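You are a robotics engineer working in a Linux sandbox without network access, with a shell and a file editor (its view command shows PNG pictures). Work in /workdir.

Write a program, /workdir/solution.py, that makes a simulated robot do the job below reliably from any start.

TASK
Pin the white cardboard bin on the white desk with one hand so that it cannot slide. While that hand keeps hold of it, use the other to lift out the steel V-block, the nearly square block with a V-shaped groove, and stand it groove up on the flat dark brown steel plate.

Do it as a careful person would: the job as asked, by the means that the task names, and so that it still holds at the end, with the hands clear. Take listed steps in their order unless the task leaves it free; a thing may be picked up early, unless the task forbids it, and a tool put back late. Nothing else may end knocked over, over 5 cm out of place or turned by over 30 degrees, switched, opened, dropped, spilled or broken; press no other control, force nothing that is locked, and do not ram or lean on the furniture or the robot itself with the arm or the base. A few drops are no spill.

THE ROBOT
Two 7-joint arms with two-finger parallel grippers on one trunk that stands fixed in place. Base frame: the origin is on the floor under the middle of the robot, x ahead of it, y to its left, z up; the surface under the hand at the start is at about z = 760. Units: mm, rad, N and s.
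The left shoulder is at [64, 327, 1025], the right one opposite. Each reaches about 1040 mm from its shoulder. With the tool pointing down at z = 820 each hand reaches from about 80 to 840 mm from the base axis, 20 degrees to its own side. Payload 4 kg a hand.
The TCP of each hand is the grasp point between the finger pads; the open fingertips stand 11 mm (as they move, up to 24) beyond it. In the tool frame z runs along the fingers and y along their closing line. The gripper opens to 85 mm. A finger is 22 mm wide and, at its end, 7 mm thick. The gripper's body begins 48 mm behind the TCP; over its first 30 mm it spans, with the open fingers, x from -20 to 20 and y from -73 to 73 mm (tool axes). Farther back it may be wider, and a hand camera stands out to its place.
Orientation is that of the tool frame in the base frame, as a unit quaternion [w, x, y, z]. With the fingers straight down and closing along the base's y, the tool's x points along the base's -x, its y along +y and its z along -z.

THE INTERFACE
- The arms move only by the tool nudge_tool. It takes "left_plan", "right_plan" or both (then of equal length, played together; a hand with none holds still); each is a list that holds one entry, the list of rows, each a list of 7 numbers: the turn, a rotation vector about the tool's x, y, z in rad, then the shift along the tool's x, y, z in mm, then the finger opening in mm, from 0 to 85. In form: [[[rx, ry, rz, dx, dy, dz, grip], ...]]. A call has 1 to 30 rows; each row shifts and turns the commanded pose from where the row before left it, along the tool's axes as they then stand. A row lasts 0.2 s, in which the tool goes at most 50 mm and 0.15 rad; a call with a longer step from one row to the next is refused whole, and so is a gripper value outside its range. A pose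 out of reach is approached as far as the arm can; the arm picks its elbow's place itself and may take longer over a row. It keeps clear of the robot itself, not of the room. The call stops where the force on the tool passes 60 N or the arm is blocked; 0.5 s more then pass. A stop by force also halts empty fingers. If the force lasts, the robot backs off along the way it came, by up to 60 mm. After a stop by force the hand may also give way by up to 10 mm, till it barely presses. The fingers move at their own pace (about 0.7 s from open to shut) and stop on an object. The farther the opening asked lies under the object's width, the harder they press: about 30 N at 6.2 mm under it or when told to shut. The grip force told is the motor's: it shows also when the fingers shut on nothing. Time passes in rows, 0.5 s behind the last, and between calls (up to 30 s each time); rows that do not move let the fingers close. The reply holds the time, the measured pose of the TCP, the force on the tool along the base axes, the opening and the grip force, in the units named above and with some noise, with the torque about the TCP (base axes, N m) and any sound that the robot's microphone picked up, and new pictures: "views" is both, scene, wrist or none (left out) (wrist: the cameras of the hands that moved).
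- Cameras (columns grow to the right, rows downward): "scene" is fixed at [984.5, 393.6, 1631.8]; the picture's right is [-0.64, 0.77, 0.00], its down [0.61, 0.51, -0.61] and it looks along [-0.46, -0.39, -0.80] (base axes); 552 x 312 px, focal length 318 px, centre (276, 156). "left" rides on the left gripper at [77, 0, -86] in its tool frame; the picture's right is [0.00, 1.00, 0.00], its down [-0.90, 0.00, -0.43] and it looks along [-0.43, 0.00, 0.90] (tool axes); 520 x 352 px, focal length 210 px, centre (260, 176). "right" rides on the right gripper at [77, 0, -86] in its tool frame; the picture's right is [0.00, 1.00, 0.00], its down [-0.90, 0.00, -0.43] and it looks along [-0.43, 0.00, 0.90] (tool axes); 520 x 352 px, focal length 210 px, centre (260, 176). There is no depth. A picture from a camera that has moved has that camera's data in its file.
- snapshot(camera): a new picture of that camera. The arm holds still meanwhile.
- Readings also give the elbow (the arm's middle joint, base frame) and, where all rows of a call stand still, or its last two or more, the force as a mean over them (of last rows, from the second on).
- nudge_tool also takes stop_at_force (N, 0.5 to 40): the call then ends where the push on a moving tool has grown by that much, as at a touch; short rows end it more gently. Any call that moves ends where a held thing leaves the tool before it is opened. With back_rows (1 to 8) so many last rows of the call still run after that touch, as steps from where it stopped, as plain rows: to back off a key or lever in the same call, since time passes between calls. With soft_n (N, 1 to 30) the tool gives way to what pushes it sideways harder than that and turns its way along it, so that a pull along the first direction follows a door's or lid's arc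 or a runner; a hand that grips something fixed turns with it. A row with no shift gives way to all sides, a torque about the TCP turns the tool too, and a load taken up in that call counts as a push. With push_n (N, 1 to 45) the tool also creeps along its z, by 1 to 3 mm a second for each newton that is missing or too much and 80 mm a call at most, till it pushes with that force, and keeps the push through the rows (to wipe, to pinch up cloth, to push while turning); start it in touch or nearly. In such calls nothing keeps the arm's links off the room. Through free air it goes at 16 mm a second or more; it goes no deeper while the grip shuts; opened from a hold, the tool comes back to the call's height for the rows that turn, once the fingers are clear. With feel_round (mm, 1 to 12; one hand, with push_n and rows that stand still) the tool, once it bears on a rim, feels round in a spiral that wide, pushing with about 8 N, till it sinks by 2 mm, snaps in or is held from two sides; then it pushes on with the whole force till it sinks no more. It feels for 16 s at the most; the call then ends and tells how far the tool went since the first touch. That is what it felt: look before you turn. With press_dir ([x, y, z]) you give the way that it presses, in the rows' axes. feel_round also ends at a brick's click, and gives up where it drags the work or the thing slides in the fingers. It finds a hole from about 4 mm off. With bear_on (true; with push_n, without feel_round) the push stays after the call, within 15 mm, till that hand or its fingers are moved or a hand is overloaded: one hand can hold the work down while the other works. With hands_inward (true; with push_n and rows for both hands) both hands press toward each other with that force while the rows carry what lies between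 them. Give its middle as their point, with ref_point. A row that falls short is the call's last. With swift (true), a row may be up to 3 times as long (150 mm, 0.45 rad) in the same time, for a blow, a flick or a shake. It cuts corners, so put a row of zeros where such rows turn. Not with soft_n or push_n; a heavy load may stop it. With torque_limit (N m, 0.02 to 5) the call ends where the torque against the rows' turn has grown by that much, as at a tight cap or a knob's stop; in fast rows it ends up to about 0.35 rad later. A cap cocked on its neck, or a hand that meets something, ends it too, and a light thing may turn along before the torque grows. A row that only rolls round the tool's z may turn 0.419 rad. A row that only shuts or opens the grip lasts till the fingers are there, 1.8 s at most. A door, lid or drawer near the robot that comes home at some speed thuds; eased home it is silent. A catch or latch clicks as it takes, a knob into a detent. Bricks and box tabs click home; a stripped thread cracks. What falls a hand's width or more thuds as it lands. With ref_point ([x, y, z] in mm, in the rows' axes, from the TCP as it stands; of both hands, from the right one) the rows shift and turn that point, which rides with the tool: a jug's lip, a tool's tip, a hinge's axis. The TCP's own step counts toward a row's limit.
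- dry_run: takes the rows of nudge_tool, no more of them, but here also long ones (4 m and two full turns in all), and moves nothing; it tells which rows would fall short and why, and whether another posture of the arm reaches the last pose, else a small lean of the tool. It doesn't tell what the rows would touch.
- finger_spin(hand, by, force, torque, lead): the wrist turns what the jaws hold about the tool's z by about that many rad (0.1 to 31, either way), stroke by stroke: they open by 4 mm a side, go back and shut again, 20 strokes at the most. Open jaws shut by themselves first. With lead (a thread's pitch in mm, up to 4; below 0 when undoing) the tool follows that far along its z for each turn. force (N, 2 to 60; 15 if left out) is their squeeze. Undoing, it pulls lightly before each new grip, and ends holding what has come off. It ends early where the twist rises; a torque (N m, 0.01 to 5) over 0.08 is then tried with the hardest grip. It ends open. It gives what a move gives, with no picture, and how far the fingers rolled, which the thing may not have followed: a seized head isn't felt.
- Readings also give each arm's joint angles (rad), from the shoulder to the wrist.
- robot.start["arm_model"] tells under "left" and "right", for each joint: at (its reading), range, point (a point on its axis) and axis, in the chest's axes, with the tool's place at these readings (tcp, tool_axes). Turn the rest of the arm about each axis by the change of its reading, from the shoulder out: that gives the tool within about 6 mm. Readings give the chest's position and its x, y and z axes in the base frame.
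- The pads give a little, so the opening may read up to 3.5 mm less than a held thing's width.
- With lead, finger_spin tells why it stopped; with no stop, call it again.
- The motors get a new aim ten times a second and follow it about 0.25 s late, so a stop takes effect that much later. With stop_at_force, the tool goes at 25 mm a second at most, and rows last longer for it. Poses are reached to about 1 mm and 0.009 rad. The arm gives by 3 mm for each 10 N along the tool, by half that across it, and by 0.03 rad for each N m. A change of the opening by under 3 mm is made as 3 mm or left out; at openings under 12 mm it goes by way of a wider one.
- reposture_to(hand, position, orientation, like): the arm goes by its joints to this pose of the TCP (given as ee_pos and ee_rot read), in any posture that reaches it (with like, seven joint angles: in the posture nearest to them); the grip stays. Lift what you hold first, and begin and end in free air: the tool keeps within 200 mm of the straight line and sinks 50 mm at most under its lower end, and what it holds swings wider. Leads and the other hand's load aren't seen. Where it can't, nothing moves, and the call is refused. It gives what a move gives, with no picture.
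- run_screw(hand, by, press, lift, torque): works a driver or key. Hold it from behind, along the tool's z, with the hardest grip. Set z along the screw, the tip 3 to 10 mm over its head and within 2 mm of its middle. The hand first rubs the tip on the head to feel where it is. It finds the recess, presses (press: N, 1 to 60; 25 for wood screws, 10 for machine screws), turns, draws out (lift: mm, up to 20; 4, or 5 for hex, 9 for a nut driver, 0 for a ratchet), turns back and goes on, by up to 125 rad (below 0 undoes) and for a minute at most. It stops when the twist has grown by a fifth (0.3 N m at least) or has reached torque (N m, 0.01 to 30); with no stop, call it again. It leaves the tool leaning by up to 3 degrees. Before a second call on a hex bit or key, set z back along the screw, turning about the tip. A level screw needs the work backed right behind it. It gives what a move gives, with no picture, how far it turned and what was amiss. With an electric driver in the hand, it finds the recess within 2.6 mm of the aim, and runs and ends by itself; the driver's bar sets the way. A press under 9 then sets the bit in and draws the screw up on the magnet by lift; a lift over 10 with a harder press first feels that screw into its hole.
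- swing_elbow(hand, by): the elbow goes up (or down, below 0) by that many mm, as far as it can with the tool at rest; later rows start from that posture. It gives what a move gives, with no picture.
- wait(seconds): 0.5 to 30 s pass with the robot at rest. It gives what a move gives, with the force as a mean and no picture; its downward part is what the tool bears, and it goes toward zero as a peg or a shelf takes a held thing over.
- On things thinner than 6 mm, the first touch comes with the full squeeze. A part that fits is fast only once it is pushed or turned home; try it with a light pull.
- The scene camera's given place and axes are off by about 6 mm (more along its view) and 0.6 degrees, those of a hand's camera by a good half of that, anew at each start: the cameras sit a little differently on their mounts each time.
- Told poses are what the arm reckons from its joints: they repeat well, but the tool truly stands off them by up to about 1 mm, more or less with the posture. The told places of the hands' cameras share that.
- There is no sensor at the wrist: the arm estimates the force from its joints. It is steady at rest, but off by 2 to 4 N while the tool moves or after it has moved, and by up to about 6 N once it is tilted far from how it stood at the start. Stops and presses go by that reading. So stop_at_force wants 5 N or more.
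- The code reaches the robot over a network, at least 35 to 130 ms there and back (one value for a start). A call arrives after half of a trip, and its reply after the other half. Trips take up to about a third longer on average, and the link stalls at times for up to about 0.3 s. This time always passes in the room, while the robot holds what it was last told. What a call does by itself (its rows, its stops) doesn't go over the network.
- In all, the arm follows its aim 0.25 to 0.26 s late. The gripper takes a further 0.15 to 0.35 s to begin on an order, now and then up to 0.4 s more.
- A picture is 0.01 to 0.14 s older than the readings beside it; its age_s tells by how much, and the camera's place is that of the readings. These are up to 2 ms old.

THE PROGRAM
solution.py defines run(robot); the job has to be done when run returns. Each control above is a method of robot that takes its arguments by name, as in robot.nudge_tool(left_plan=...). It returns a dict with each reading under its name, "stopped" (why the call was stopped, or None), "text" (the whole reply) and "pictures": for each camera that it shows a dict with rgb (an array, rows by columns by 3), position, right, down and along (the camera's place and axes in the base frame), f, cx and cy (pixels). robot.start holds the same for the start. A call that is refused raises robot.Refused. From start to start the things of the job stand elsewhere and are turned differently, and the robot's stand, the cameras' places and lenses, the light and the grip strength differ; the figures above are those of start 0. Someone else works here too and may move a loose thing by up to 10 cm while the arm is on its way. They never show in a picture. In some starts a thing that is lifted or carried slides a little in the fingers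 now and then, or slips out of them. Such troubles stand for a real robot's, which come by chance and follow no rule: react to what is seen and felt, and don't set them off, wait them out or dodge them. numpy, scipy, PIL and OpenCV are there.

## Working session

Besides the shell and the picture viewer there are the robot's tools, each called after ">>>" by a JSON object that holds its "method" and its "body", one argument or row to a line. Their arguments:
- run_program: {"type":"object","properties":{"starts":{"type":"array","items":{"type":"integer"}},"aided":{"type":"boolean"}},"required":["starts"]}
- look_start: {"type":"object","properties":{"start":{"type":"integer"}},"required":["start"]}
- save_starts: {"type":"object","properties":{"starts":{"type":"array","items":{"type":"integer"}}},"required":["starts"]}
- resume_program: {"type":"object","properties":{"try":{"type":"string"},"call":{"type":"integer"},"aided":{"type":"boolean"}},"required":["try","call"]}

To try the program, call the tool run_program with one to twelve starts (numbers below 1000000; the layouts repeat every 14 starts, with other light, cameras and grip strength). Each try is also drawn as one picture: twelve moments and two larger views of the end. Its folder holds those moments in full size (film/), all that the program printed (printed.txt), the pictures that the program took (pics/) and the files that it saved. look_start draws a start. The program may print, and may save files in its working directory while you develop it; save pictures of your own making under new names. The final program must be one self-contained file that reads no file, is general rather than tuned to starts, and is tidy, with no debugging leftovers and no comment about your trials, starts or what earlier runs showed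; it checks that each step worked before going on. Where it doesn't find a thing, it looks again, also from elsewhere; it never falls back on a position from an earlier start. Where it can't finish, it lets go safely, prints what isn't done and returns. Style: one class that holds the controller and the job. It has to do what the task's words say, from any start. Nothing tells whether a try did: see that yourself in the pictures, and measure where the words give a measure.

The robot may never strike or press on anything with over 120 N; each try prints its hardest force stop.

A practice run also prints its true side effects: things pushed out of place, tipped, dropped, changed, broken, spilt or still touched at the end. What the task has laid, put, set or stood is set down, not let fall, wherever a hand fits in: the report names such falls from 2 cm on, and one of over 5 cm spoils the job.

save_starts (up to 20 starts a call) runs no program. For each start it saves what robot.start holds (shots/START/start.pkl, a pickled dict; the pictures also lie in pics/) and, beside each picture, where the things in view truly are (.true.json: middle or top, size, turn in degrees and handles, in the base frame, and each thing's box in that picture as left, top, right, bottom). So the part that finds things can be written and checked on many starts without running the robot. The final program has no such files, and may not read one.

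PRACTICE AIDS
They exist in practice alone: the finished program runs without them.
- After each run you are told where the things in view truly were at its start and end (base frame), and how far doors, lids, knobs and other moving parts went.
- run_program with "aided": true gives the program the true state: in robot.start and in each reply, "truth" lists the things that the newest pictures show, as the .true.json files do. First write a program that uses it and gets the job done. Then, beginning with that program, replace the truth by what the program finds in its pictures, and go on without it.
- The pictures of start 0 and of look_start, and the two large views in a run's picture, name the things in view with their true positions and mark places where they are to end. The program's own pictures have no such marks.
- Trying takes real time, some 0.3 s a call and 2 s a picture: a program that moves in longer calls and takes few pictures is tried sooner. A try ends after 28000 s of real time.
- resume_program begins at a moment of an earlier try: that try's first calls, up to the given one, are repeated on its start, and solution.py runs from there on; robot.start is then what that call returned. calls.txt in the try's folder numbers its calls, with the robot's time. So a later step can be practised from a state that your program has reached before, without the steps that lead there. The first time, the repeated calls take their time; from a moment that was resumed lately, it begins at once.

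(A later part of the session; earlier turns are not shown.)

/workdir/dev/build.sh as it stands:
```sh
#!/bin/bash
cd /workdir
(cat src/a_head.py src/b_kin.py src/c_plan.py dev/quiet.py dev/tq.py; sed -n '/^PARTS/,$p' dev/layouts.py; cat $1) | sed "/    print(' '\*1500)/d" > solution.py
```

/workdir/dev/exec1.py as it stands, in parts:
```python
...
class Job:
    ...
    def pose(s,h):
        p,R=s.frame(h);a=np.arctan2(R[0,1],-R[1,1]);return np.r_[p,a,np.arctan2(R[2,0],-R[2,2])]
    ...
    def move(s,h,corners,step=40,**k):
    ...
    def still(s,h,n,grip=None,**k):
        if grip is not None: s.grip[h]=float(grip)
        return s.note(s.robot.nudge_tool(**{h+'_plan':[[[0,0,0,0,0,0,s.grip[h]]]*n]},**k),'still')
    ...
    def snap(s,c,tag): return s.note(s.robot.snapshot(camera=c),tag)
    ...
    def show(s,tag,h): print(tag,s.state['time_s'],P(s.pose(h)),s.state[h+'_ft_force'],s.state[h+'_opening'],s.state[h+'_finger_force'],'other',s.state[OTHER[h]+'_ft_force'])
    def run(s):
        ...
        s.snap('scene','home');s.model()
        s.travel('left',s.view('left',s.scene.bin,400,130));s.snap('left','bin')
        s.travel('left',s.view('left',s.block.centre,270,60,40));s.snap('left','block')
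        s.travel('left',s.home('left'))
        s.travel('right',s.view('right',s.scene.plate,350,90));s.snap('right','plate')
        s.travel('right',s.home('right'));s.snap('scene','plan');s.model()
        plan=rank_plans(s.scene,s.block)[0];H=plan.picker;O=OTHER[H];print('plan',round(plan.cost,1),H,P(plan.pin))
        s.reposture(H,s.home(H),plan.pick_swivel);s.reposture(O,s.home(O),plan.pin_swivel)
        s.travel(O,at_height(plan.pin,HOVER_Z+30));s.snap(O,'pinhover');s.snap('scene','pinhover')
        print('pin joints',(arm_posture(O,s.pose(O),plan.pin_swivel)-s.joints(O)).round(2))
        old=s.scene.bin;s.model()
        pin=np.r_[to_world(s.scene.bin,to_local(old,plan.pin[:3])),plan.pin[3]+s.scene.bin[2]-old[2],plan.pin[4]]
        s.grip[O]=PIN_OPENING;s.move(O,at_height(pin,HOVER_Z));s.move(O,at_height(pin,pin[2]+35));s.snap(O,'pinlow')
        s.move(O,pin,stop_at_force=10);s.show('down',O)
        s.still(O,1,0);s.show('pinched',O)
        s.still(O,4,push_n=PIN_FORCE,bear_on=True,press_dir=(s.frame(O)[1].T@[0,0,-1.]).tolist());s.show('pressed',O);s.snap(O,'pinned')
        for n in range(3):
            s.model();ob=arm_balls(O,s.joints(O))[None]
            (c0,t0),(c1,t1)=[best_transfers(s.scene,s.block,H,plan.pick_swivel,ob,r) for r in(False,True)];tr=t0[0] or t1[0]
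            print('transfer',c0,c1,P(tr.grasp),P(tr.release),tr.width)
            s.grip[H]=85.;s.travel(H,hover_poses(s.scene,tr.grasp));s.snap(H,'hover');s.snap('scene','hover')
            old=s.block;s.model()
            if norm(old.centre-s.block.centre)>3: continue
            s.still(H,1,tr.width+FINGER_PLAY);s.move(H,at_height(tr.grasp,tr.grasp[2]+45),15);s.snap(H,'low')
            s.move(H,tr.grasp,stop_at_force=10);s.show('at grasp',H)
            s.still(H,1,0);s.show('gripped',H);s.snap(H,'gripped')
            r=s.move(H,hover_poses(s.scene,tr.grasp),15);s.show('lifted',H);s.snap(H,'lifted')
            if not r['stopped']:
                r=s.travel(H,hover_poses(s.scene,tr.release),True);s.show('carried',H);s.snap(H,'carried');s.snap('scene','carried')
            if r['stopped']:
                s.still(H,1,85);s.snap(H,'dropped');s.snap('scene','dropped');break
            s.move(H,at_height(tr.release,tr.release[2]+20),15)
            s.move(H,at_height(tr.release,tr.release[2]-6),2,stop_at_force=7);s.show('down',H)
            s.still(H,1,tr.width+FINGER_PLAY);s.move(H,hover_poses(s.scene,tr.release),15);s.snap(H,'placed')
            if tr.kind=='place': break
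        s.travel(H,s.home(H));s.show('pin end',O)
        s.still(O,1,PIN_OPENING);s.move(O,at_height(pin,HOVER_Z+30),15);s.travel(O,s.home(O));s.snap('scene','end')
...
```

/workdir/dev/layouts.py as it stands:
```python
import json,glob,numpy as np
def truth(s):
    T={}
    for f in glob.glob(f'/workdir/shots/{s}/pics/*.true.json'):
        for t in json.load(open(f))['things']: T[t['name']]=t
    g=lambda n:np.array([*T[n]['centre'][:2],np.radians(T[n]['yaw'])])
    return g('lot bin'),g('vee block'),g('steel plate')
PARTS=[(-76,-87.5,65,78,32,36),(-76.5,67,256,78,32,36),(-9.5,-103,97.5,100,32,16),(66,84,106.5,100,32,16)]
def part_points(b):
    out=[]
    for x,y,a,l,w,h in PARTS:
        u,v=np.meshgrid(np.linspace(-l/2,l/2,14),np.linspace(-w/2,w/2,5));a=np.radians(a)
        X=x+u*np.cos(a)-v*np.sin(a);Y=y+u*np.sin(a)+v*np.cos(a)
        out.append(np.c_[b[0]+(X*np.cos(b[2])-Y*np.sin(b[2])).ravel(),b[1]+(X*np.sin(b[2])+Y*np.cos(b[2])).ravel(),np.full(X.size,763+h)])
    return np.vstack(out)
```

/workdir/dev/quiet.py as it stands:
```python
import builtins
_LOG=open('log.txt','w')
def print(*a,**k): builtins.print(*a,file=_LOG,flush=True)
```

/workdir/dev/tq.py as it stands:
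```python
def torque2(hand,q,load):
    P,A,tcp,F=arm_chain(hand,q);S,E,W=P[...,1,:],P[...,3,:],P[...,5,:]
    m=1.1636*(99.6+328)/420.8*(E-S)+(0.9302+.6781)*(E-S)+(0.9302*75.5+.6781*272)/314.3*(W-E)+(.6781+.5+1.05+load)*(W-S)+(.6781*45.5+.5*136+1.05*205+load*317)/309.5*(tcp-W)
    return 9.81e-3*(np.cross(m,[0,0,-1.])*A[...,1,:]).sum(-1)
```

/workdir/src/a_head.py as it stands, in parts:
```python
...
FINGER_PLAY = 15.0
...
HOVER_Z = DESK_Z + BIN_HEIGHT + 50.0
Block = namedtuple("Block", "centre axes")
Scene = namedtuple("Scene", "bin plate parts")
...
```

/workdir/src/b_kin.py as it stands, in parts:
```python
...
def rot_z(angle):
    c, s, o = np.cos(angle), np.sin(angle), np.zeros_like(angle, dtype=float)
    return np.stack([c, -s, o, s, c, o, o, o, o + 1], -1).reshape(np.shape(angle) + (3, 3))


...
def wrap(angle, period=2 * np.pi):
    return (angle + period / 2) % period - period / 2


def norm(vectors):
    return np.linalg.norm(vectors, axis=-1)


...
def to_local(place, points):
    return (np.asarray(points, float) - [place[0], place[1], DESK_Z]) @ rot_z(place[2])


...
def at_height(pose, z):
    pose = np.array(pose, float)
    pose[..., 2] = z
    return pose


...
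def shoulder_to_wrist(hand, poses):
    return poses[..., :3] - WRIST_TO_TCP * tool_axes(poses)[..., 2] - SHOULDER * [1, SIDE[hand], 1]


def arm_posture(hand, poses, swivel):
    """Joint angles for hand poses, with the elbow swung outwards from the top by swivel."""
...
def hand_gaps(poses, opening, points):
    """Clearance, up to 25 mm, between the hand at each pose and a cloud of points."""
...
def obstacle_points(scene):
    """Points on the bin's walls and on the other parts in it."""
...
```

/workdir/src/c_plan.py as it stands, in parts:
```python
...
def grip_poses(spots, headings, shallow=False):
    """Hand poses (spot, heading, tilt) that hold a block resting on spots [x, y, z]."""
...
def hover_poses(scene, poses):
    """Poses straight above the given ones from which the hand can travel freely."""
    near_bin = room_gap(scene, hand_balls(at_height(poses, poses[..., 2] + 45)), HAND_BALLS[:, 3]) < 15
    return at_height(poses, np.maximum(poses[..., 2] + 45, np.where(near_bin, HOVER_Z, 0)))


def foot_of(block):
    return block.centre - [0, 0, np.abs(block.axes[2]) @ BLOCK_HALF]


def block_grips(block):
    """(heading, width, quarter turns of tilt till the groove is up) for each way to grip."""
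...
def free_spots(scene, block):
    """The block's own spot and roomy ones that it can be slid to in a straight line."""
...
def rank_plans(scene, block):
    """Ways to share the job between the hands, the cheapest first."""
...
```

>>> {"method": "run_program", "body": {
  "starts": [26,40,15,29,32],
  "aided": true
}}

```text
start 26: the program ran to its end; ended at 93 s after 33 calls; force stops 0; side effects: vee block tipped; vee block was dropped, not set down; vee block was let fall 8 cm into its place; picture: runs/010_start26/film.png
truly, at the start (base frame, mm): lot bin middle [661.0, 201.0, 805.0], turned -87.0 degrees; vee block middle [601.0, 144.0, 781.0], turned -154.0 degrees; steel plate middle [754.0, -208.0, 763.0], turned 140.0 degrees; chuck jaw middle [570.0, 273.0, 781.0], turned -22.0 degrees; strap clamp middle [558.0, 206.0, 771.0], turned 10.0 degrees; shop towel middle [466.0, -415.0, 764.0], its own corners [[347.0, -334.0, 761.0], [346.0, -341.0, 762.0], [353.0, -340.0, 764.0], [358.0, -336.0, 765.0]], 27% lying open
truly, at the end (base frame, mm): lot bin middle [651.0, 214.0, 805.0], turned -83.0 degrees; vee block middle [601.0, 43.0, 782.0], turned -78.0 degrees; steel plate middle [754.0, -208.0, 763.0], turned 140.0 degrees; chuck jaw middle [555.0, 279.0, 781.0], turned -18.0 degrees; strap clamp middle [548.0, 212.0, 771.0], turned 14.0 degrees; shop towel middle [466.0, -415.0, 764.0], its own corners [[347.0, -334.0, 761.0], [346.0, -341.0, 762.0], [353.0, -340.0, 764.0], [358.0, -336.0, 765.0]], 27% lying open; chuck jaw middle [709.0, 297.0, 781.0], turned 172.0 degrees; strap clamp middle [741.0, 157.0, 771.0], turned 23.0 degrees

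start 40: the program ran to its end; ended at 81 s after 29 calls; force stops 0; side effects: vee block was dropped, not set down; vee block was let fall 5 cm into its place; picture: runs/010_start40/film.png
truly, at the start (base frame, mm): lot bin middle [661.0, 201.0, 805.0], turned -87.0 degrees; vee block middle [601.0, 144.0, 781.0], turned -154.0 degrees; steel plate middle [754.0, -208.0, 763.0], turned 140.0 degrees; shop towel middle [466.0, -416.0, 764.0], its own corners [[347.0, -334.0, 761.0], [346.0, -341.0, 762.0], [353.0, -340.0, 764.0], [358.0, -336.0, 765.0]], 27% lying open; strap clamp middle [558.0, 206.0, 771.0], turned 10.0 degrees; chuck jaw middle [570.0, 273.0, 781.0], turned -22.0 degrees
truly, at the end (base frame, mm): lot bin middle [661.0, 201.0, 805.0], turned -87.0 degrees; vee block middle [599.0, 143.0, 781.0], turned -155.0 degrees; steel plate middle [754.0, -208.0, 763.0], turned 140.0 degrees; chuck jaw middle [570.0, 273.0, 781.0], turned -22.0 degrees; strap clamp middle [558.0, 207.0, 771.0], turned 10.0 degrees; shop towel middle [466.0, -416.0, 764.0], its own corners [[347.0, -334.0, 761.0], [346.0, -341.0, 762.0], [353.0, -340.0, 764.0], [358.0, -336.0, 765.0]], 27% lying open; chuck jaw middle [725.0, 281.0, 781.0], turned 168.0 degrees; strap clamp middle [748.0, 139.0, 771.0], turned 19.0 degrees

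start 15: the program ran to its end; ended at 126 s after 48 calls; force stops 0; side effects: vee block was let fall 4 cm into its place; picture: runs/010_start15/film.png
truly, at the start (base frame, mm): lot bin middle [698.0, 69.0, 805.0], turned -13.0 degrees; vee block middle [737.0, -4.0, 781.0], turned -80.0 degrees; steel plate middle [723.0, -259.0, 763.0], turned -6.0 degrees; chuck jaw middle [639.0, 151.0, 781.0], turned -117.0 degrees; chuck jaw middle [604.0, 1.0, 781.0], turned 52.0 degrees; strap clamp middle [665.0, -29.0, 771.0], turned 84.0 degrees; strap clamp middle [781.0, 135.0, 771.0], turned 93.0 degrees
truly, at the end (base frame, mm): lot bin middle [698.0, 69.0, 805.0], turned -13.0 degrees; vee block middle [738.0, -7.0, 781.0], turned -78.0 degrees; steel plate middle [723.0, -259.0, 763.0], turned -6.0 degrees; chuck jaw middle [638.0, 152.0, 781.0], turned -117.0 degrees; shop towel middle [766.0, -465.0, 764.0], its own corners [[647.0, -384.0, 761.0], [646.0, -391.0, 762.0], [653.0, -390.0, 764.0], [658.0, -386.0, 765.0]], 27% lying open; strap clamp middle [781.0, 136.0, 771.0], turned 93.0 degrees; strap clamp middle [665.0, -28.0, 771.0], turned 84.0 degrees; chuck jaw middle [604.0, 1.0, 781.0], turned 52.0 degrees

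start 29: the program ran to its end; ended at 99 s after 36 calls; force stops 0; side effects: none; picture: runs/010_start29/film.png
truly, at the start (base frame, mm): lot bin middle [698.0, 69.0, 805.0], turned -13.0 degrees; vee block middle [737.0, -5.0, 781.0], turned -80.0 degrees; steel plate middle [723.0, -259.0, 763.0], turned -6.0 degrees; chuck jaw middle [639.0, 151.0, 781.0], turned -117.0 degrees; chuck jaw middle [604.0, 1.0, 781.0], turned 52.0 degrees; strap clamp middle [665.0, -29.0, 771.0], turned 84.0 degrees
truly, at the end (base frame, mm): lot bin middle [698.0, 69.0, 805.0], turned -13.0 degrees; vee block middle [645.0, -223.0, 784.0], turned -17.0 degrees; steel plate middle [723.0, -259.0, 763.0], turned -6.0 degrees; chuck jaw middle [638.0, 152.0, 781.0], turned -117.0 degrees; shop towel middle [766.0, -466.0, 764.0], its own corners [[647.0, -384.0, 761.0], [646.0, -391.0, 762.0], [653.0, -390.0, 764.0], [658.0, -386.0, 765.0]], 27% lying open; strap clamp middle [781.0, 135.0, 771.0], turned 93.0 degrees; strap clamp middle [664.0, -29.0, 771.0], turned 84.0 degrees; chuck jaw middle [604.0, 1.0, 781.0], turned 52.0 degrees

start 32: the program ran to its end; ended at 72 s after 30 calls; force stops 0; side effects: none; picture: runs/010_start32/film.png
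truly, at the start (base frame, mm): lot bin middle [681.0, 333.0, 805.0], turned 105.0 degrees; vee block middle [728.0, 401.0, 781.0], turned 38.0 degrees; steel plate middle [603.0, -70.0, 763.0], turned 25.0 degrees; strap clamp middle [583.0, 375.0, 771.0], turned -149.0 degrees; chuck jaw middle [636.0, 242.0, 781.0], turned 1.0 degrees
truly, at the end (base frame, mm): lot bin middle [682.0, 334.0, 805.0], turned 105.0 degrees; vee block middle [728.0, 402.0, 781.0], turned 38.0 degrees; steel plate middle [603.0, -70.0, 763.0], turned 25.0 degrees; strap clamp middle [584.0, 377.0, 771.0], turned -149.0 degrees; chuck jaw middle [636.0, 243.0, 781.0], turned 1.0 degrees; shop towel middle [716.0, -366.0, 764.0], its own corners [[597.0, -284.0, 761.0], [596.0, -291.0, 762.0], [603.0, -290.0, 764.0], [608.0, -286.0, 765.0]], 27% lying open; strap clamp middle [783.0, 351.0, 771.0], turned -158.0 degrees; chuck jaw middle [786.0, 283.0, 781.0], turned 170.0 degrees
```

```bash
cd /workdir && for d in runs/010_*; do echo $d; grep -E "^R|STOP|EXC|no grip" $d/log.txt; done
```

```text
runs/010_start15
R 44 20.2 57.5 5/-10/t0 6/-10/t0 8/-16/t3 7/-16/t3
  STOP move stopped in row 8 (left hand): touch
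  STOP move stopped in row 6 (left hand): the held thing left the tool
R 44 20.4 107.8 5/-10/t0 7/-90/t0
runs/010_start26
  STOP move stopped in row 26 (left hand): the held thing left the tool
R 44 37.0 63.0 4/-11/t0 4/-11/t1 4/-17/t7 83/-118/t90
runs/010_start29
  STOP move stopped in row 7 (left hand): the held thing left the tool
R 44 42.2 56.9 5/-10/t0 5/-10/t0 5/-12/t5 31/-82/t0
runs/010_start32
  STOP move stopped in row 5 (left hand): the held thing left the tool
R 44 25.4 49.7 3/-11/t0 3/-76/t0
runs/010_start40
  STOP move stopped in row 8 (left hand): the held thing left the tool
R 44 24.4 63.7 4/-11/t0 5/-113/t0
```

```bash
cd /workdir && grep -v "^  ~" runs/010_start26/log.txt | tail -8; grep "lot bin" runs/010_start26/log.txt; python - <<'E'
s=open('/workdir/dev/exec1.py').read()
s=s.replace("for n in range(3):","for n in range(6):")
s=s.replace("s.snap('scene','dropped');break","s.snap('scene','dropped');s.move(H,at_height(s.pose(H),max(s.pose(H)[2],HOVER_Z)));s.snap(H,'dropped');continue")
s=s.replace("""            r=s.move(H,hover_poses(s.scene,tr.grasp),15);s.show('lifted'""","""            if tr.kind=='slide':
                a=at_height(tr.grasp,tr.grasp[2]+1);b=np.r_[tr.release[:2],a[2],a[3:]];c=at_height(tr.release,a[2]);c[3]=a[3]+wrap(c[3]-a[3])
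                s.move(H,[a,b,c,at_height(c,tr.grasp[2])],8);s.show('slid',H);s.still(H,1,tr.width+FINGER_PLAY);s.move(H,hover_poses(s.scene,tr.release),15);s.snap(H,'placed');continue
            r=s.move(H,hover_poses(s.scene,tr.grasp),15);s.show('lifted'""")
s=s.replace("HOVER_Z+30","HOVER_Z")
open('/workdir/dev/exec1.py','w').write(s)
E
dev/build.sh dev/exec1.py
```

```text
pin joints [-0.02 -0.   -0.03  0.01  0.01  0.02 -0.01]
down 50.4 [521, 74, 825, 3, 50] [1.3, -0.6, 1.8] 28.5 0.0 other [-1.2, -0.2, 0.9]
pinched 51.8 [522, 75, 825, 3, 50] [0.7, 2.7, 1.3] 3.4 33.2 other [-1.1, -0.3, 0.9]
pressed 53.2 [522, 75, 825, 3, 50] [-1.8, -0.3, 8.9] 3.4 32.8 other [-1.1, -0.3, 0.9]
  STOP move stopped in row 26 (left hand): the held thing left the tool
  miss left [9, -21, 0, 6, -1]
R 44 37.0 63.0 4/-11/t0 4/-11/t1 4/-17/t7 83/-118/t90
pin end 85.8 [520, 79, 824, 5, 50] [-0.9, 4.7, 6.8] 4.2 33.2 other [0.0, 0.9, 0.7]
  ~ end 93.3 lot bin [661.0, 201.0, 805.0] -87.0 -> [651.0, 214.0, 805.0] -83.0 0
```

>>> {"method": "run_program", "body": {
  "starts": [26,40,15,29,32,1,2,6,7,8,9,13],
  "aided": true
}}

```text
start 26: the program ran to its end; ended at 98 s after 51 calls; force stops 0; side effects: none; picture: runs/011_start26/film.png
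truly, at the start (base frame, mm): lot bin middle [661.0, 201.0, 805.0], turned -87.0 degrees; vee block middle [601.0, 144.0, 781.0], turned -154.0 degrees; steel plate middle [754.0, -208.0, 763.0], turned 140.0 degrees; chuck jaw middle [570.0, 273.0, 781.0], turned -22.0 degrees; strap clamp middle [558.0, 206.0, 771.0], turned 10.0 degrees; shop towel middle [466.0, -415.0, 764.0], its own corners [[347.0, -334.0, 761.0], [346.0, -341.0, 762.0], [353.0, -340.0, 764.0], [358.0, -336.0, 765.0]], 27% lying open
truly, at the end (base frame, mm): lot bin middle [661.0, 200.0, 805.0], turned -87.0 degrees; vee block middle [753.0, -209.0, 784.0], turned 30.0 degrees; steel plate middle [754.0, -208.0, 763.0], turned 140.0 degrees; chuck jaw middle [571.0, 272.0, 781.0], turned -22.0 degrees; strap clamp middle [558.0, 206.0, 771.0], turned 10.0 degrees; shop towel middle [466.0, -415.0, 764.0], its own corners [[347.0, -334.0, 761.0], [346.0, -341.0, 762.0], [353.0, -340.0, 764.0], [358.0, -336.0, 765.0]], 27% lying open; chuck jaw middle [725.0, 280.0, 781.0], turned 168.0 degrees; strap clamp middle [748.0, 138.0, 771.0], turned 19.0 degrees

start 40: the program ran to its end; ended at 97 s after 51 calls; force stops 0; side effects: none; picture: runs/011_start40/film.png
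truly, at the start (base frame, mm): lot bin middle [661.0, 201.0, 805.0], turned -87.0 degrees; vee block middle [601.0, 144.0, 781.0], turned -154.0 degrees; steel plate middle [754.0, -208.0, 763.0], turned 140.0 degrees; shop towel middle [466.0, -416.0, 764.0], its own corners [[347.0, -334.0, 761.0], [346.0, -341.0, 762.0], [353.0, -340.0, 764.0], [358.0, -336.0, 765.0]], 27% lying open; strap clamp middle [558.0, 206.0, 771.0], turned 10.0 degrees; chuck jaw middle [570.0, 273.0, 781.0], turned -22.0 degrees
truly, at the end (base frame, mm): lot bin middle [662.0, 201.0, 805.0], turned -87.0 degrees; vee block middle [754.0, -207.0, 784.0], turned 30.0 degrees; steel plate middle [754.0, -208.0, 763.0], turned 140.0 degrees; chuck jaw middle [571.0, 273.0, 781.0], turned -22.0 degrees; strap clamp middle [559.0, 206.0, 771.0], turned 10.0 degrees; shop towel middle [466.0, -416.0, 764.0], its own corners [[347.0, -334.0, 761.0], [346.0, -341.0, 762.0], [353.0, -340.0, 764.0], [358.0, -336.0, 765.0]], 27% lying open; chuck jaw middle [725.0, 280.0, 781.0], turned 168.0 degrees; strap clamp middle [748.0, 138.0, 771.0], turned 19.0 degrees

start 15: the program ran to its end; ended at 93 s after 50 calls; force stops 0; side effects: none; picture: runs/011_start15/film.png
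truly, at the start (base frame, mm): lot bin middle [698.0, 69.0, 805.0], turned -13.0 degrees; vee block middle [737.0, -4.0, 781.0], turned -80.0 degrees; steel plate middle [723.0, -259.0, 763.0], turned -6.0 degrees; chuck jaw middle [639.0, 151.0, 781.0], turned -117.0 degrees; chuck jaw middle [604.0, 1.0, 781.0], turned 52.0 degrees; strap clamp middle [665.0, -29.0, 771.0], turned 84.0 degrees; strap clamp middle [781.0, 135.0, 771.0], turned 93.0 degrees
truly, at the end (base frame, mm): lot bin middle [699.0, 69.0, 805.0], turned -13.0 degrees; vee block middle [723.0, -259.0, 784.0], turned -180.0 degrees; steel plate middle [723.0, -259.0, 763.0], turned -6.0 degrees; chuck jaw middle [639.0, 151.0, 781.0], turned -117.0 degrees; shop towel middle [766.0, -465.0, 764.0], its own corners [[647.0, -384.0, 761.0], [646.0, -391.0, 762.0], [653.0, -390.0, 764.0], [658.0, -386.0, 765.0]], 27% lying open; strap clamp middle [782.0, 135.0, 771.0], turned 93.0 degrees; strap clamp middle [665.0, -29.0, 771.0], turned 84.0 degrees; chuck jaw middle [605.0, 1.0, 781.0], turned 52.0 degrees

start 29: the program ran to its end; ended at 112 s after 66 calls; force stops 0; side effects: none; picture: runs/011_start29/film.png
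truly, at the start (base frame, mm): lot bin middle [698.0, 69.0, 805.0], turned -13.0 degrees; vee block middle [737.0, -5.0, 781.0], turned -80.0 degrees; steel plate middle [723.0, -259.0, 763.0], turned -6.0 degrees; chuck jaw middle [639.0, 151.0, 781.0], turned -117.0 degrees; chuck jaw middle [604.0, 1.0, 781.0], turned 52.0 degrees; strap clamp middle [665.0, -29.0, 771.0], turned 84.0 degrees
truly, at the end (base frame, mm): lot bin middle [699.0, 68.0, 805.0], turned -13.0 degrees; vee block middle [722.0, -260.0, 784.0], turned 180.0 degrees; steel plate middle [723.0, -259.0, 763.0], turned -6.0 degrees; chuck jaw middle [640.0, 151.0, 781.0], turned -118.0 degrees; shop towel middle [766.0, -466.0, 764.0], its own corners [[647.0, -384.0, 761.0], [646.0, -391.0, 762.0], [653.0, -390.0, 764.0], [658.0, -386.0, 765.0]], 27% lying open; strap clamp middle [783.0, 135.0, 771.0], turned 93.0 degrees; strap clamp middle [666.0, -29.0, 771.0], turned 84.0 degrees; chuck jaw middle [605.0, 1.0, 781.0], turned 52.0 degrees

start 32: the program ran to its end; ended at 113 s after 69 calls; force stops 0; side effects: none; picture: runs/011_start32/film.png
truly, at the start (base frame, mm): lot bin middle [681.0, 333.0, 805.0], turned 105.0 degrees; vee block middle [728.0, 401.0, 781.0], turned 38.0 degrees; steel plate middle [603.0, -70.0, 763.0], turned 25.0 degrees; strap clamp middle [583.0, 375.0, 771.0], turned -149.0 degrees; chuck jaw middle [636.0, 242.0, 781.0], turned 1.0 degrees
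truly, at the end (base frame, mm): lot bin middle [681.0, 334.0, 805.0], turned 105.0 degrees; vee block middle [604.0, -68.0, 784.0], turned -88.0 degrees; steel plate middle [603.0, -70.0, 763.0], turned 25.0 degrees; strap clamp middle [584.0, 376.0, 771.0], turned -149.0 degrees; chuck jaw middle [636.0, 243.0, 781.0], turned 1.0 degrees; shop towel middle [716.0, -366.0, 764.0], its own corners [[597.0, -284.0, 761.0], [596.0, -291.0, 762.0], [603.0, -290.0, 764.0], [608.0, -286.0, 765.0]], 27% lying open; strap clamp middle [783.0, 350.0, 771.0], turned -158.0 degrees; chuck jaw middle [786.0, 283.0, 781.0], turned 170.0 degrees

start 1: the program ran to its end; ended at 163 s after 136 calls; force stops 0; side effects: none; picture: runs/011_start1/film.png
truly, at the start (base frame, mm): lot bin middle [698.0, 69.0, 805.0], turned -13.0 degrees; vee block middle [737.0, -5.0, 781.0], turned -80.0 degrees; steel plate middle [723.0, -259.0, 763.0], turned -6.0 degrees; chuck jaw middle [639.0, 151.0, 781.0], turned -117.0 degrees; chuck jaw middle [604.0, 1.0, 781.0], turned 52.0 degrees; strap clamp middle [665.0, -29.0, 771.0], turned 84.0 degrees; strap clamp middle [781.0, 135.0, 771.0], turned 93.0 degrees; shop towel middle [766.0, -466.0, 764.0], its own corners [[647.0, -384.0, 761.0], [646.0, -391.0, 762.0], [653.0, -390.0, 764.0], [658.0, -386.0, 765.0]], 27% lying open
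truly, at the end (base frame, mm): lot bin middle [700.0, 68.0, 805.0], turned -13.0 degrees; vee block middle [724.0, -259.0, 784.0], turned 135.0 degrees; steel plate middle [723.0, -259.0, 763.0], turned -6.0 degrees; chuck jaw middle [641.0, 151.0, 781.0], turned -118.0 degrees; shop towel middle [766.0, -466.0, 764.0], its own corners [[647.0, -384.0, 761.0], [646.0, -391.0, 762.0], [653.0, -390.0, 764.0], [658.0, -386.0, 765.0]], 27% lying open; strap clamp middle [783.0, 134.0, 771.0], turned 93.0 degrees; strap clamp middle [666.0, -30.0, 771.0], turned 84.0 degrees; chuck jaw middle [606.0, 0.0, 781.0], turned 52.0 degrees

start 2: the program ran to its end; ended at 43 s after 16 calls; force stops 0; side effects: none; picture: runs/011_start2/film.png
truly, at the start (base frame, mm): lot bin middle [751.0, 289.0, 805.0], turned 51.0 degrees; vee block middle [834.0, 292.0, 781.0], turned -15.0 degrees; steel plate middle [843.0, -150.0, 763.0], turned -148.0 degrees; chuck jaw middle [651.0, 271.0, 781.0], turned -53.0 degrees; strap clamp middle [727.0, 393.0, 771.0], turned 158.0 degrees
truly, at the end (base frame, mm): lot bin middle [751.0, 289.0, 805.0], turned 51.0 degrees; vee block middle [834.0, 292.0, 781.0], turned -15.0 degrees; steel plate middle [843.0, -150.0, 763.0], turned -148.0 degrees; chuck jaw middle [651.0, 271.0, 781.0], turned -53.0 degrees; strap clamp middle [727.0, 393.0, 771.0], turned 158.0 degrees; shop towel middle [766.0, -366.0, 764.0], its own corners [[647.0, -284.0, 761.0], [646.0, -291.0, 762.0], [653.0, -290.0, 764.0], [658.0, -286.0, 765.0]], 27% lying open; chuck jaw middle [772.0, 175.0, 781.0], turned 116.0 degrees; strap clamp middle [825.0, 217.0, 771.0], turned 148.0 degrees

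start 6: the program ran to its end; ended at 111 s after 63 calls; force stops 0; side effects: none; picture: runs/011_start6/film.png
truly, at the start (base frame, mm): lot bin middle [835.0, 110.0, 805.0], turned 101.0 degrees; vee block middle [886.0, 175.0, 781.0], turned 35.0 degrees; steel plate middle [787.0, -164.0, 763.0], turned 85.0 degrees; strap clamp middle [740.0, 158.0, 771.0], turned -152.0 degrees
truly, at the end (base frame, mm): lot bin middle [836.0, 109.0, 805.0], turned 101.0 degrees; vee block middle [788.0, -164.0, 784.0], turned -30.0 degrees; steel plate middle [787.0, -164.0, 763.0], turned 85.0 degrees; shop towel middle [766.0, -416.0, 764.0], its own corners [[647.0, -334.0, 761.0], [646.0, -341.0, 762.0], [653.0, -340.0, 764.0], [658.0, -336.0, 765.0]], 27% lying open; strap clamp middle [741.0, 157.0, 771.0], turned -152.0 degrees

start 7: the program ran to its end; ended at 117 s after 63 calls; force stops 0; side effects: none; picture: runs/011_start7/film.png
truly, at the start (base frame, mm): lot bin middle [879.0, 71.0, 805.0], turned -46.0 degrees; vee block middle [871.0, -12.0, 781.0], turned -113.0 degrees; steel plate middle [789.0, -287.0, 763.0], turned 5.0 degrees
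truly, at the end (base frame, mm): lot bin middle [879.0, 71.0, 805.0], turned -46.0 degrees; vee block middle [790.0, -289.0, 784.0], turned -150.0 degrees; steel plate middle [789.0, -287.0, 763.0], turned 5.0 degrees; shop towel middle [766.0, -466.0, 764.0], its own corners [[647.0, -384.0, 761.0], [646.0, -391.0, 762.0], [653.0, -390.0, 764.0], [658.0, -386.0, 765.0]], 27% lying open; chuck jaw middle [763.0, 65.0, 781.0], turned 19.0 degrees; chuck jaw middle [875.0, 172.0, 781.0], turned -151.0 degrees

start 8: the program ran to its end; ended at 109 s after 63 calls; force stops 0; side effects: none; picture: runs/011_start8/film.png
truly, at the start (base frame, mm): lot bin middle [788.0, 234.0, 805.0], turned -10.0 degrees; vee block middle [831.0, 163.0, 781.0], turned -76.0 degrees; steel plate middle [684.0, -125.0, 763.0], turned 131.0 degrees
truly, at the end (base frame, mm): lot bin middle [790.0, 233.0, 805.0], turned -10.0 degrees; vee block middle [686.0, -126.0, 784.0], turned -105.0 degrees; steel plate middle [684.0, -125.0, 763.0], turned 131.0 degrees; chuck jaw middle [726.0, 312.0, 781.0], turned -114.0 degrees; shop towel middle [766.0, -366.0, 764.0], its own corners [[647.0, -284.0, 761.0], [646.0, -291.0, 762.0], [653.0, -290.0, 764.0], [658.0, -286.0, 765.0]], 27% lying open; chuck jaw middle [700.0, 160.0, 781.0], turned 55.0 degrees; strap clamp middle [762.0, 134.0, 771.0], turned 87.0 degrees; strap clamp middle [870.0, 304.0, 771.0], turned 96.0 degrees

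start 9: the program ran to its end; ended at 165 s after 99 calls; force stops 0; side effects: none; picture: runs/011_start9/film.png
truly, at the start (base frame, mm): lot bin middle [907.0, 170.0, 805.0], turned 99.0 degrees; vee block middle [960.0, 233.0, 781.0], turned 33.0 degrees; steel plate middle [689.0, -91.0, 763.0], turned -166.0 degrees
truly, at the end (base frame, mm): lot bin middle [907.0, 171.0, 805.0], turned 99.0 degrees; vee block middle [635.0, -81.0, 784.0], turned -30.0 degrees; steel plate middle [689.0, -91.0, 763.0], turned -166.0 degrees; shop towel middle [766.0, -416.0, 764.0], its own corners [[647.0, -334.0, 761.0], [646.0, -341.0, 762.0], [653.0, -340.0, 764.0], [658.0, -336.0, 765.0]], 27% lying open

start 13: the program ran to its end; ended at 137 s after 86 calls; force stops 0; side effects: none; picture: runs/011_start13/film.png
truly, at the start (base frame, mm): lot bin middle [787.0, 153.0, 805.0], turned 19.0 degrees; vee block middle [859.0, 112.0, 781.0], turned -47.0 degrees; steel plate middle [366.0, -205.0, 763.0], turned 153.0 degrees; shop towel middle [466.0, -416.0, 764.0], its own corners [[347.0, -334.0, 761.0], [346.0, -341.0, 762.0], [353.0, -340.0, 764.0], [358.0, -336.0, 765.0]], 27% lying open; chuck jaw middle [693.0, 191.0, 781.0], turned -85.0 degrees
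truly, at the end (base frame, mm): lot bin middle [788.0, 153.0, 805.0], turned 19.0 degrees; vee block middle [366.0, -207.0, 784.0], turned -75.0 degrees; steel plate middle [366.0, -205.0, 763.0], turned 153.0 degrees; shop towel middle [466.0, -416.0, 764.0], its own corners [[347.0, -334.0, 761.0], [346.0, -341.0, 762.0], [353.0, -340.0, 764.0], [358.0, -336.0, 765.0]], 27% lying open; chuck jaw middle [693.0, 191.0, 781.0], turned -85.0 degrees; strap clamp middle [822.0, 254.0, 771.0], turned 126.0 degrees; chuck jaw middle [745.0, 45.0, 781.0], turned 85.0 degrees
```

```bash
cd /workdir && for d in runs/011_*; do echo $d; grep -E "STOP|EXC|slid|transfer|differ|~ dropped" $d/log.txt | cut -c1-170; done
```

```text
runs/011_start1
transfer [0.08638675] [2.19020679] [735, -5, 791, 10, 15] [723, -257, 794, -90, 15] 50.0
  STOP move stopped in row 23 (right hand): the held thing left the tool
transfer [0.] [2.02617994] [685, -222, 792, -54, 0] [723, -259, 792, -135, 0] 50.0
  STOP move stopped in row 8 (right hand): the held thing left the tool
  joints differ [ 0.01  0.04  0.15 -0.17 -0.18  0.12 -0.74]
  ~ dropped 89.4 vee block [681.0, -239.0, 784.0] -171.0 -> [678.0, -240.0, 784.0] -172.0 0
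transfer [0.] [2.03054326] [678, -240, 792, -82, 0] [723, -259, 792, -135, 0] 50.0
  STOP move stopped in row 4 (right hand): the held thing left the tool
transfer [0.] [2.01308997] [679, -239, 792, -78, 0] [723, -259, 792, -135, 0] 50.0
  STOP move stopped in row 4 (right hand): the held thing left the tool
transfer [0.] [2.00872665] [681, -239, 792, -77, 0] [723, -259, 792, -135, 0] 50.0
  STOP move stopped in row 4 (right hand): the held thing left the tool
transfer [0.] [2.01308997] [682, -239, 792, -78, 0] [723, -259, 792, -135, 0] 50.0
  STOP move stopped in row 14 (right hand): touch
runs/011_start13
transfer [0.39193137] [3.09513729] [856, 115, 792, -47, 35] [364, -201, 795, -60, 35] 44.0
  STOP move stopped in row 30 (left hand): the held thing left the tool
transfer [0.06853892] [2.10821008] [370, -192, 794, 119, -15] [365, -203, 794, 105, -15] 44.0
  STOP move stopped in row 3 (left hand): the held thing left the tool
transfer [0.06853892] [2.12071468] [370, -193, 794, 118, -15] [365, -203, 794, 105, -15] 44.0
  STOP move stopped in row 14 (left hand): touch
runs/011_start15
transfer [0.08655097] [2.18608604] [735, -4, 791, 10, 15] [723, -257, 794, -90, 15] 50.0
  STOP move stopped in row 14 (right hand): touch
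runs/011_start2
EXC RuntimeError('no path right [560, -340, 1040, 0, 23] [576, 358, 900, 51, 60]')
runs/011_start26
transfer [1.92951379] [3.05383229] [602, 143, 791, 116, 10] [753, -207, 794, -60, 10] 50.0
  STOP move stopped in row 13 (right hand): touch
runs/011_start29
transfer [0.08868719] [2.18878225] [735, -5, 791, 10, 15] [723, -257, 794, -90, 15] 50.0
  STOP move stopped in row 6 (right hand): the held thing left the tool
transfer [0.08644104] [2.18303963] [736, -5, 791, 10, 15] [723, -257, 794, -90, 15] 50.0
  STOP move stopped in row 14 (right hand): touch
runs/011_start32
transfer [1.36179057] [2.83630879] [725, 400, 792, 38, 25] [604, -67, 795, -105, 25] 44.0
  STOP move stopped in row 25 (left hand): the held thing left the tool
  joints differ [ 0.07  0.13 -0.29 -0.02  0.    0.29  0.8 ]
transfer [0.98678032] [3.74035384] [769, 57, 788, -42, 20] [603, -67, 794, -90, 20] 44.0
  STOP move stopped in row 4 (left hand): touch
runs/011_start40
transfer [1.92951379] [3.05383229] [602, 143, 791, 116, 10] [753, -207, 794, -60, 10] 50.0
  STOP move stopped in row 14 (right hand): touch
runs/011_start6
transfer [inf] [9.77948138] [881, 171, 794, 35, 50] [835, 137, 794, 45, 50] 44.0
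slid 70.1 [836, 137, 794, 45, 50] [-3.2, 1.1, 0.8] 44.0 21.8 other [-5.3, 3.4, 7.1]
transfer [2.75287738] [7.22691553] [836, 137, 790, 46, 50] [782, -161, 793, -30, 50] 44.0
  STOP move stopped in row 14 (right hand): touch
runs/011_start7
transfer [inf] [4.51606345] [865, -11, 795, -12, 45] [866, -13, 795, 15, 45] 55.6
slid 74.3 [866, -13, 796, 15, 45] [-0.2, 0.9, 3.5] 50.2 44.8 other [-0.3, 3.0, 7.7]
transfer [0.83305191] [3.32043977] [867, -12, 791, 15, 40] [786, -283, 794, -60, 40] 50.0
  STOP move stopped in row 13 (right hand): touch
runs/011_start8
transfer [inf] [6.16468999] [825, 161, 795, 13, 45] [826, 159, 795, 30, 45] 50.0
slid 69.9 [827, 158, 796, 30, 45] [1.7, -3.4, 3.0] 50.1 39.8 other [-2.2, -0.8, 7.8]
transfer [2.69327202] [5.31012228] [826, 157, 790, 30, 50] [678, -123, 793, -15, 50] 50.0
  STOP move stopped in row 11 (right hand): touch
runs/011_start9
transfer [inf] [14.56175519] [954, 231, 794, 22, 50] [906, 201, 794, 0, 50] 49.6
slid 72.1 [906, 202, 795, 0, 50] [-1.8, 0.5, 4.0] 44.0 30.1 other [-2.9, -2.9, 7.0]
transfer [3.41965874] [6.97707381] [909, 202, 791, -180, -40] [631, -79, 794, 150, -40] 44.0
  STOP move stopped in row 6 (left hand): the held thing left the tool
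transfer [3.28874207] [6.84758461] [909, 202, 790, 0, 50] [683, -89, 793, -15, 50] 44.0
  joints differ [-0.14  0.13 -0.45 -0.    0.37  0.25 -0.02]
  STOP move stopped in row 5 (left hand): the held thing left the tool
transfer [3.51384863] [7.06145504] [910, 203, 791, -180, -40] [631, -79, 794, 150, -40] 44.0
  STOP move stopped in row 8 (left hand): touch
```

```bash
cd /workdir && dev/build.sh /tmp/exp.py
```

```text
(no output)
```

>>> {"method": "run_program", "body": {
  "starts": [43],
  "aided": true
}}

```text
start 43: the program ran to its end; ended at 125 s after 58 calls; force stops 0; side effects: lot is still touched; vee block is still touched; picture: runs/012_start43/film.png
truly, at the start (base frame, mm): lot bin middle [698.0, 69.0, 805.0], turned -13.0 degrees; vee block middle [737.0, -5.0, 781.0], turned -80.0 degrees; steel plate middle [723.0, -259.0, 763.0], turned -6.0 degrees; chuck jaw middle [639.0, 151.0, 781.0], turned -117.0 degrees; chuck jaw middle [604.0, 1.0, 781.0], turned 52.0 degrees; strap clamp middle [665.0, -29.0, 771.0], turned 84.0 degrees
truly, at the end (base frame, mm): lot bin middle [700.0, 68.0, 805.0], turned -13.0 degrees; vee block middle [988.0, -238.0, 787.0], turned -84.0 degrees; steel plate middle [723.0, -259.0, 763.0], turned -6.0 degrees; chuck jaw middle [641.0, 151.0, 781.0], turned -118.0 degrees; chuck jaw middle [606.0, 0.0, 781.0], turned 52.0 degrees; strap clamp middle [784.0, 134.0, 771.0], turned 93.0 degrees; strap clamp middle [666.0, -30.0, 771.0], turned 84.0 degrees; shop towel middle [766.0, -466.0, 764.0], its own corners [[647.0, -384.0, 761.0], [646.0, -391.0, 762.0], [653.0, -390.0, 764.0], [658.0, -386.0, 765.0]], 27% lying open
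```

```bash
cd /workdir && sed -n '/lifted/,$p' runs/012_start43/log.txt
```

```text
lifted 68.7 [734, -6, 899, 10, 15] [0.1, -2.0, -6.1] 50.0 32.9 other [-3.0, 1.7, 8.4]
reach 800 torque 29.6 z 830.5 830.4 [0.8, -1.5, -5.6]
    up 845.0 [2.0, -1.5, -4.0]
reach 815 torque 30.4 z 829.7 830.1 [-1.8, -0.7, -4.6]
    up 844.7 [1.1, -1.7, -6.9]
reach 830 torque 31.1 z 830.3 830.4 [0.7, -0.8, -4.1]
    up 845.4 [-0.5, -1.8, -5.8]
reach 845 torque 31.8 z 829.7 829.5 [0.5, -2.7, -4.3]
    up 845.5 [1.7, -1.4, -6.2]
reach 860 torque 32.5 z 828.7 829.6 [-1.6, -1.4, -4.2]
    up 843.4 [-0.3, -1.7, -3.7]
reach 875 torque 33.1 z 831.2 831.7 [-0.5, -1.6, -6.2]
    up 843.1 [2.5, -3.4, -5.2]
reach 890 torque 33.7 z 831.5 831.7 [0.8, -1.9, -3.3]
  miss right [1, -1, 4, 0, 0]
    up 848.8 [0.9, -2.1, -3.9]
  miss right [0, 1, -3, 0, 0]
reach 905 torque 34.3 z 827.1 826.9 [2.5, -1.0, -6.1]
  miss right [-2, -1, -11, 0, -1]
    up 833.7 [1.8, -1.5, -6.4]
  miss right [1, 0, 4, 0, 0]
reach 920 torque 34.8 z 833.8 832.9 [2.8, -3.1, -2.7]
  miss right [-4, 0, -17, 0, -1]
    up 828.3 [0.4, -0.9, -4.5]
  miss right [3, 1, 14, 0, 1]
reach 935 torque 35.4 z 843.5 795.1 [1.2, -2.8, -3.5]
  STOP move stopped in row 4 (right hand): the arm was blocked
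  KEY stops so far 1
  miss right [-10, -2, -50, 0, -3]
    up 795.2 [0.6, -1.5, -3.1]
```

```bash
cd /workdir && cat > /tmp/t2.py <<'E'
import sys,time;sys.path.insert(0,'/workdir/dev')
for f in 'a_head b_kin c_plan'.split(): exec(open(f'/workdir/src/{f}.py').read())
exec(open('/workdir/dev/tq.py').read())
from layouts import truth,part_points
def P(p): return np.r_[p[:3],np.degrees(p[3:])].round().astype(int).tolist()
for s in map(int,sys.argv[1:]):
    b,v,pl=truth(s);sc=Scene(b,pl,part_points(b));bl=Block(np.array([v[0],v[1],781.]),rot_z(v[2]))
    print('==',s,to_local(b,free_spots(sc,bl))[:,:2].round().tolist())
    for hand in ['right']:
      for sk in (0,-.2,.2):
        for heading,width,lean in block_grips(bl):
            g=grip_poses([foot_of(bl)],[heading+sk],True)[0,0]
            out=[]
            gaps=hand_gaps(g,width+FINGER_PLAY+28*abs(sk),obstacle_points(sc))
            for p,gap in zip(g,gaps):
                r=norm(shoulder_to_wrist(hand,p))
                if r>745 or gap<-3: continue
                t=[abs(torque2(hand,arm_posture(hand,p,sw),.52)) for sw in (.2,1.35)]
                out.append('%d:r%d/%d g%d t%.1f/%.1f'%(round(np.degrees(p[4])),r,norm(shoulder_to_wrist(hand,at_height(p,900))),gap,t[0],t[1]))
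            if out: print(hand,round(np.degrees(heading)),sk,round(width),' | '.join(out))
    for p in rank_plans(sc,bl)[:8]: print(round(float(p.cost),1),p.picker,p.pick_swivel,P(p.pin),p.pin_swivel,p.transfer.kind,P(p.transfer.grasp),P(p.transfer.release))
E
python /tmp/t2.py 2 3 5
```

```text
== 2 [[55.0, -63.0], [-0.0, 20.0], [60.0, -30.0], [60.0, -90.0], [0.0, 60.0], [30.0, -10.0]]
14.8 left 0.2 [576, 358, 852, 51, 60] 1.35 slide [831, 292, 796, -4, 25] [832, 290, 796, 45, 25]
15.8 left 0.2 [576, 358, 852, 51, 60] 0.2 slide [831, 293, 795, -15, 20] [776, 308, 795, -45, 20]
== 3 [[55.0, -62.0], [0.0, 20.0], [60.0, -30.0], [60.0, -90.0], [0.0, 60.0], [30.0, -10.0]]
right -118 -0.2 50 -30:r732/745 g0 t36.0/35.9
right 62 -0.2 50 30:r732/745 g0 t36.0/35.9
11.4 left 1.35 [838, 65, 852, 38, 40] 0.2 slide [713, 273, 793, 62, 0] [728, 245, 793, 15, 0]
13.4 left 1.35 [838, 65, 852, 38, 40] 1.35 slide [711, 271, 795, 51, 20] [804, 244, 795, -30, 20]
14.1 left 1.35 [860, 82, 852, 38, 40] 1.35 slide [712, 271, 795, 51, 15] [805, 243, 795, -30, 15]
17.6 left 0.2 [838, 65, 852, 38, 40] 1.35 slide [712, 271, 795, 51, 15] [805, 243, 795, -30, 15]
17.9 left 0.2 [838, 65, 852, 38, 40] 0.2 slide [712, 271, 795, 51, 15] [805, 243, 795, -30, 15]
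18.8 left 0.2 [860, 82, 852, 38, 40] 1.35 slide [712, 271, 795, 51, 15] [805, 243, 795, -30, 15]
== 5 [[54.0, -63.0], [0.0, 20.0], [60.0, -30.0], [60.0, -90.0], [-0.0, 60.0], [30.0, -10.0]]
right 45 0 44 10:r721/739 g-1 t33.7/33.5
right -135 0 44 -10:r721/739 g-1 t33.7/33.5
right 45 -0.2 44 10:r721/739 g-2 t33.7/33.5
right -135 -0.2 44 -10:r721/739 g-2 t33.7/33.5
right -45 0.2 50 35:r744/754 g23 t33.9/33.9 | 40:r743/751 g20 t33.9/33.9 | 45:r743/749 g17 t33.8/33.8 | 50:r744/747 g14 t33.7/33.7
right 135 0.2 50 -50:r744/747 g-1 t33.7/33.7 | -45:r743/749 g6 t33.8/33.8 | -40:r743/751 g6 t33.9/33.9 | -35:r744/754 g11 t33.9/33.9
right 45 0.2 44 10:r723/741 g0 t33.7/33.6 | 15:r696/714 g-1 t32.9/32.3
right -135 0.2 44 -15:r696/714 g-1 t32.9/32.3 | -10:r723/741 g0 t33.7/33.6
6.2 left 1.35 [591, 84, 825, 21, 60] 0.2 place [648, 177, 792, -135, 30] [741, -165, 795, -45, 30]
6.2 left 0.2 [591, 84, 825, 21, 60] 0.2 place [648, 177, 792, -135, 30] [741, -165, 795, -45, 30]
6.2 left 0.2 [591, 84, 825, 21, 60] 1.35 place [648, 177, 792, -135, 30] [741, -165, 795, -45, 30]
6.4 left 1.35 [591, 84, 825, 21, 60] 1.35 place [648, 177, 792, -135, 30] [741, -165, 795, -45, 30]
6.5 left 0.2 [591, 84, 825, 21, 50] 0.2 place [648, 177, 792, -135, 30] [741, -165, 795, -45, 30]
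7.4 left 1.35 [591, 84, 825, 21, 50] 0.2 place [648, 177, 792, -135, 30] [741, -165, 795, -45, 30]
8.1 left 1.35 [591, 84, 825, 21, 60] 1.35 slide [647, 177, 796, 56, -25] [677, 184, 796, 90, -25]
8.3 left 1.35 [591, 84, 825, 21, 50] 1.35 slide [647, 177, 796, 56, -25] [677, 184, 796, 90, -25]
```

```bash
cd /workdir && cat > /tmp/t3.py <<'E'
import sys,time;sys.path.insert(0,'/workdir/dev')
for f in 'a_head b_kin c_plan'.split(): exec(open(f'/workdir/src/{f}.py').read())
exec(open('/workdir/dev/tq.py').read())
np.set_printoptions(precision=1,suppress=True,linewidth=200)
for R in (880,905):
  for t in (45,55,60):
    for dh in (-30,-15,0,15,30):
        p=np.array([60+R,330,792,np.radians(dh),np.radians(t)])
        print(R,t,dh,round(norm(shoulder_to_wrist('left',p))),np.array([abs(torque2('left',arm_posture('left',p,sw),.52)) for sw in (-1.35,-.7,.2,.8,1.35,1.7)]),np.array([arm_posture('left',p,sw)[5] for sw in (-1.35,-.7,.2,.8,1.35,1.7)]))
E
python /tmp/t3.py
```

```text
880 45 -30 699 [34.8 35.  34.7 34.1 33.7 33.7] [1.1 0.9 0.6 0.6 0.7 0.9]
880 45 -15 671 [33.5 34.1 34.1 33.2 32.7 32.7] [1.  0.7 0.3 0.4 0.7 0.8]
880 45 0 661 [32.7 33.5 33.9 33.2 32.7 32.7] [0.8 0.5 0.3 0.5 0.8 1. ]
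880 45 15 671 [32.7 33.6 34.2 33.8 33.4 33.5] [0.7 0.4 0.5 0.7 1.  1.1]
880 45 30 699 [33.7 34.3 35.  34.9 34.7 34.8] [0.7 0.6 0.7 0.9 1.1 1.2]
880 55 -30 675 [33.9 34.4 34.  32.9 32.2 32.1] [1.2 0.9 0.5 0.4 0.5 0.6]
880 55 -15 641 [32.3 33.3 33.3 32.1 31.2 31.1] [1.  0.7 0.2 0.2 0.5 0.6]
880 55 0 629 [31.3 32.6 33.2 32.1 31.3 31.2] [0.7 0.4 0.2 0.4 0.7 0.9]
880 55 15 641 [31.2 32.5 33.6 32.9 32.3 32.2] [0.5 0.1 0.4 0.7 1.  1.1]
880 55 30 675 [32.2 33.3 34.4 34.2 33.9 33.8] [0.5 0.4 0.7 1.  1.2 1.2]
880 60 -30 666 [33.5 34.2 33.8 32.5 31.6 31.5] [1.2 0.9 0.5 0.3 0.4 0.5]
880 60 -15 630 [31.9 33.  33.1 31.7 30.6 30.4] [1.  0.7 0.3 0.1 0.4 0.6]
880 60 0 617 [30.8 32.2 32.9 31.8 30.8 30.6] [0.7 0.4 0.3 0.5 0.7 0.8]
880 60 15 630 [30.6 32.1 33.3 32.6 31.9 31.7] [0.4 0.1 0.5 0.8 1.  1.1]
880 60 30 666 [31.6 32.9 34.2 33.9 33.6 33.5] [0.4 0.3 0.7 1.  1.2 1.3]
905 45 -30 724 [36.  36.1 35.9 35.6 35.4 35.4] [1.  0.9 0.8 0.8 0.8 0.9]
905 45 -15 696 [34.9 35.3 35.2 34.6 34.2 34.2] [0.9 0.7 0.4 0.5 0.7 0.8]
905 45 0 686 [34.2 34.8 35.  34.5 34.1 34.1] [0.8 0.5 0.4 0.5 0.8 0.9]
905 45 15 696 [34.3 34.9 35.3 35.1 34.8 34.9] [0.7 0.5 0.5 0.7 0.9 1. ]
905 45 30 724 [35.4 35.7 36.  36.  36.  36. ] [0.8 0.8 0.8 0.9 1.  1.1]
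905 55 -30 699 [35.1 35.4 35.1 34.4 33.9 33.8] [1.1 0.9 0.6 0.5 0.6 0.7]
905 55 -15 666 [33.7 34.4 34.4 33.4 32.7 32.6] [0.9 0.6 0.2 0.2 0.5 0.6]
905 55 0 654 [32.7 33.7 34.2 33.4 32.7 32.6] [0.7 0.4 0.1 0.4 0.7 0.8]
905 55 15 666 [32.7 33.7 34.6 34.1 33.6 33.6] [0.5 0.1 0.4 0.7 0.9 1. ]
905 55 30 699 [33.8 34.6 35.4 35.3 35.2 35.1] [0.6 0.5 0.7 0.9 1.1 1.1]
905 60 -30 691 [34.8 35.2 34.8 33.9 33.3 33.2] [1.1 0.9 0.5 0.4 0.4 0.6]
905 60 -15 654 [33.2 34.1 34.1 33.  32.1 31.9] [0.9 0.7 0.2 0.1 0.4 0.5]
905 60 0 642 [32.2 33.4 34.  33.  32.2 32. ] [0.6 0.4 0.2 0.4 0.6 0.7]
905 60 15 654 [32.1 33.3 34.3 33.8 33.2 33.1] [0.4 0.  0.4 0.7 0.9 1. ]
905 60 30 691 [33.2 34.2 35.1 35.1 34.8 34.8] [0.4 0.4 0.7 0.9 1.1 1.2]
```

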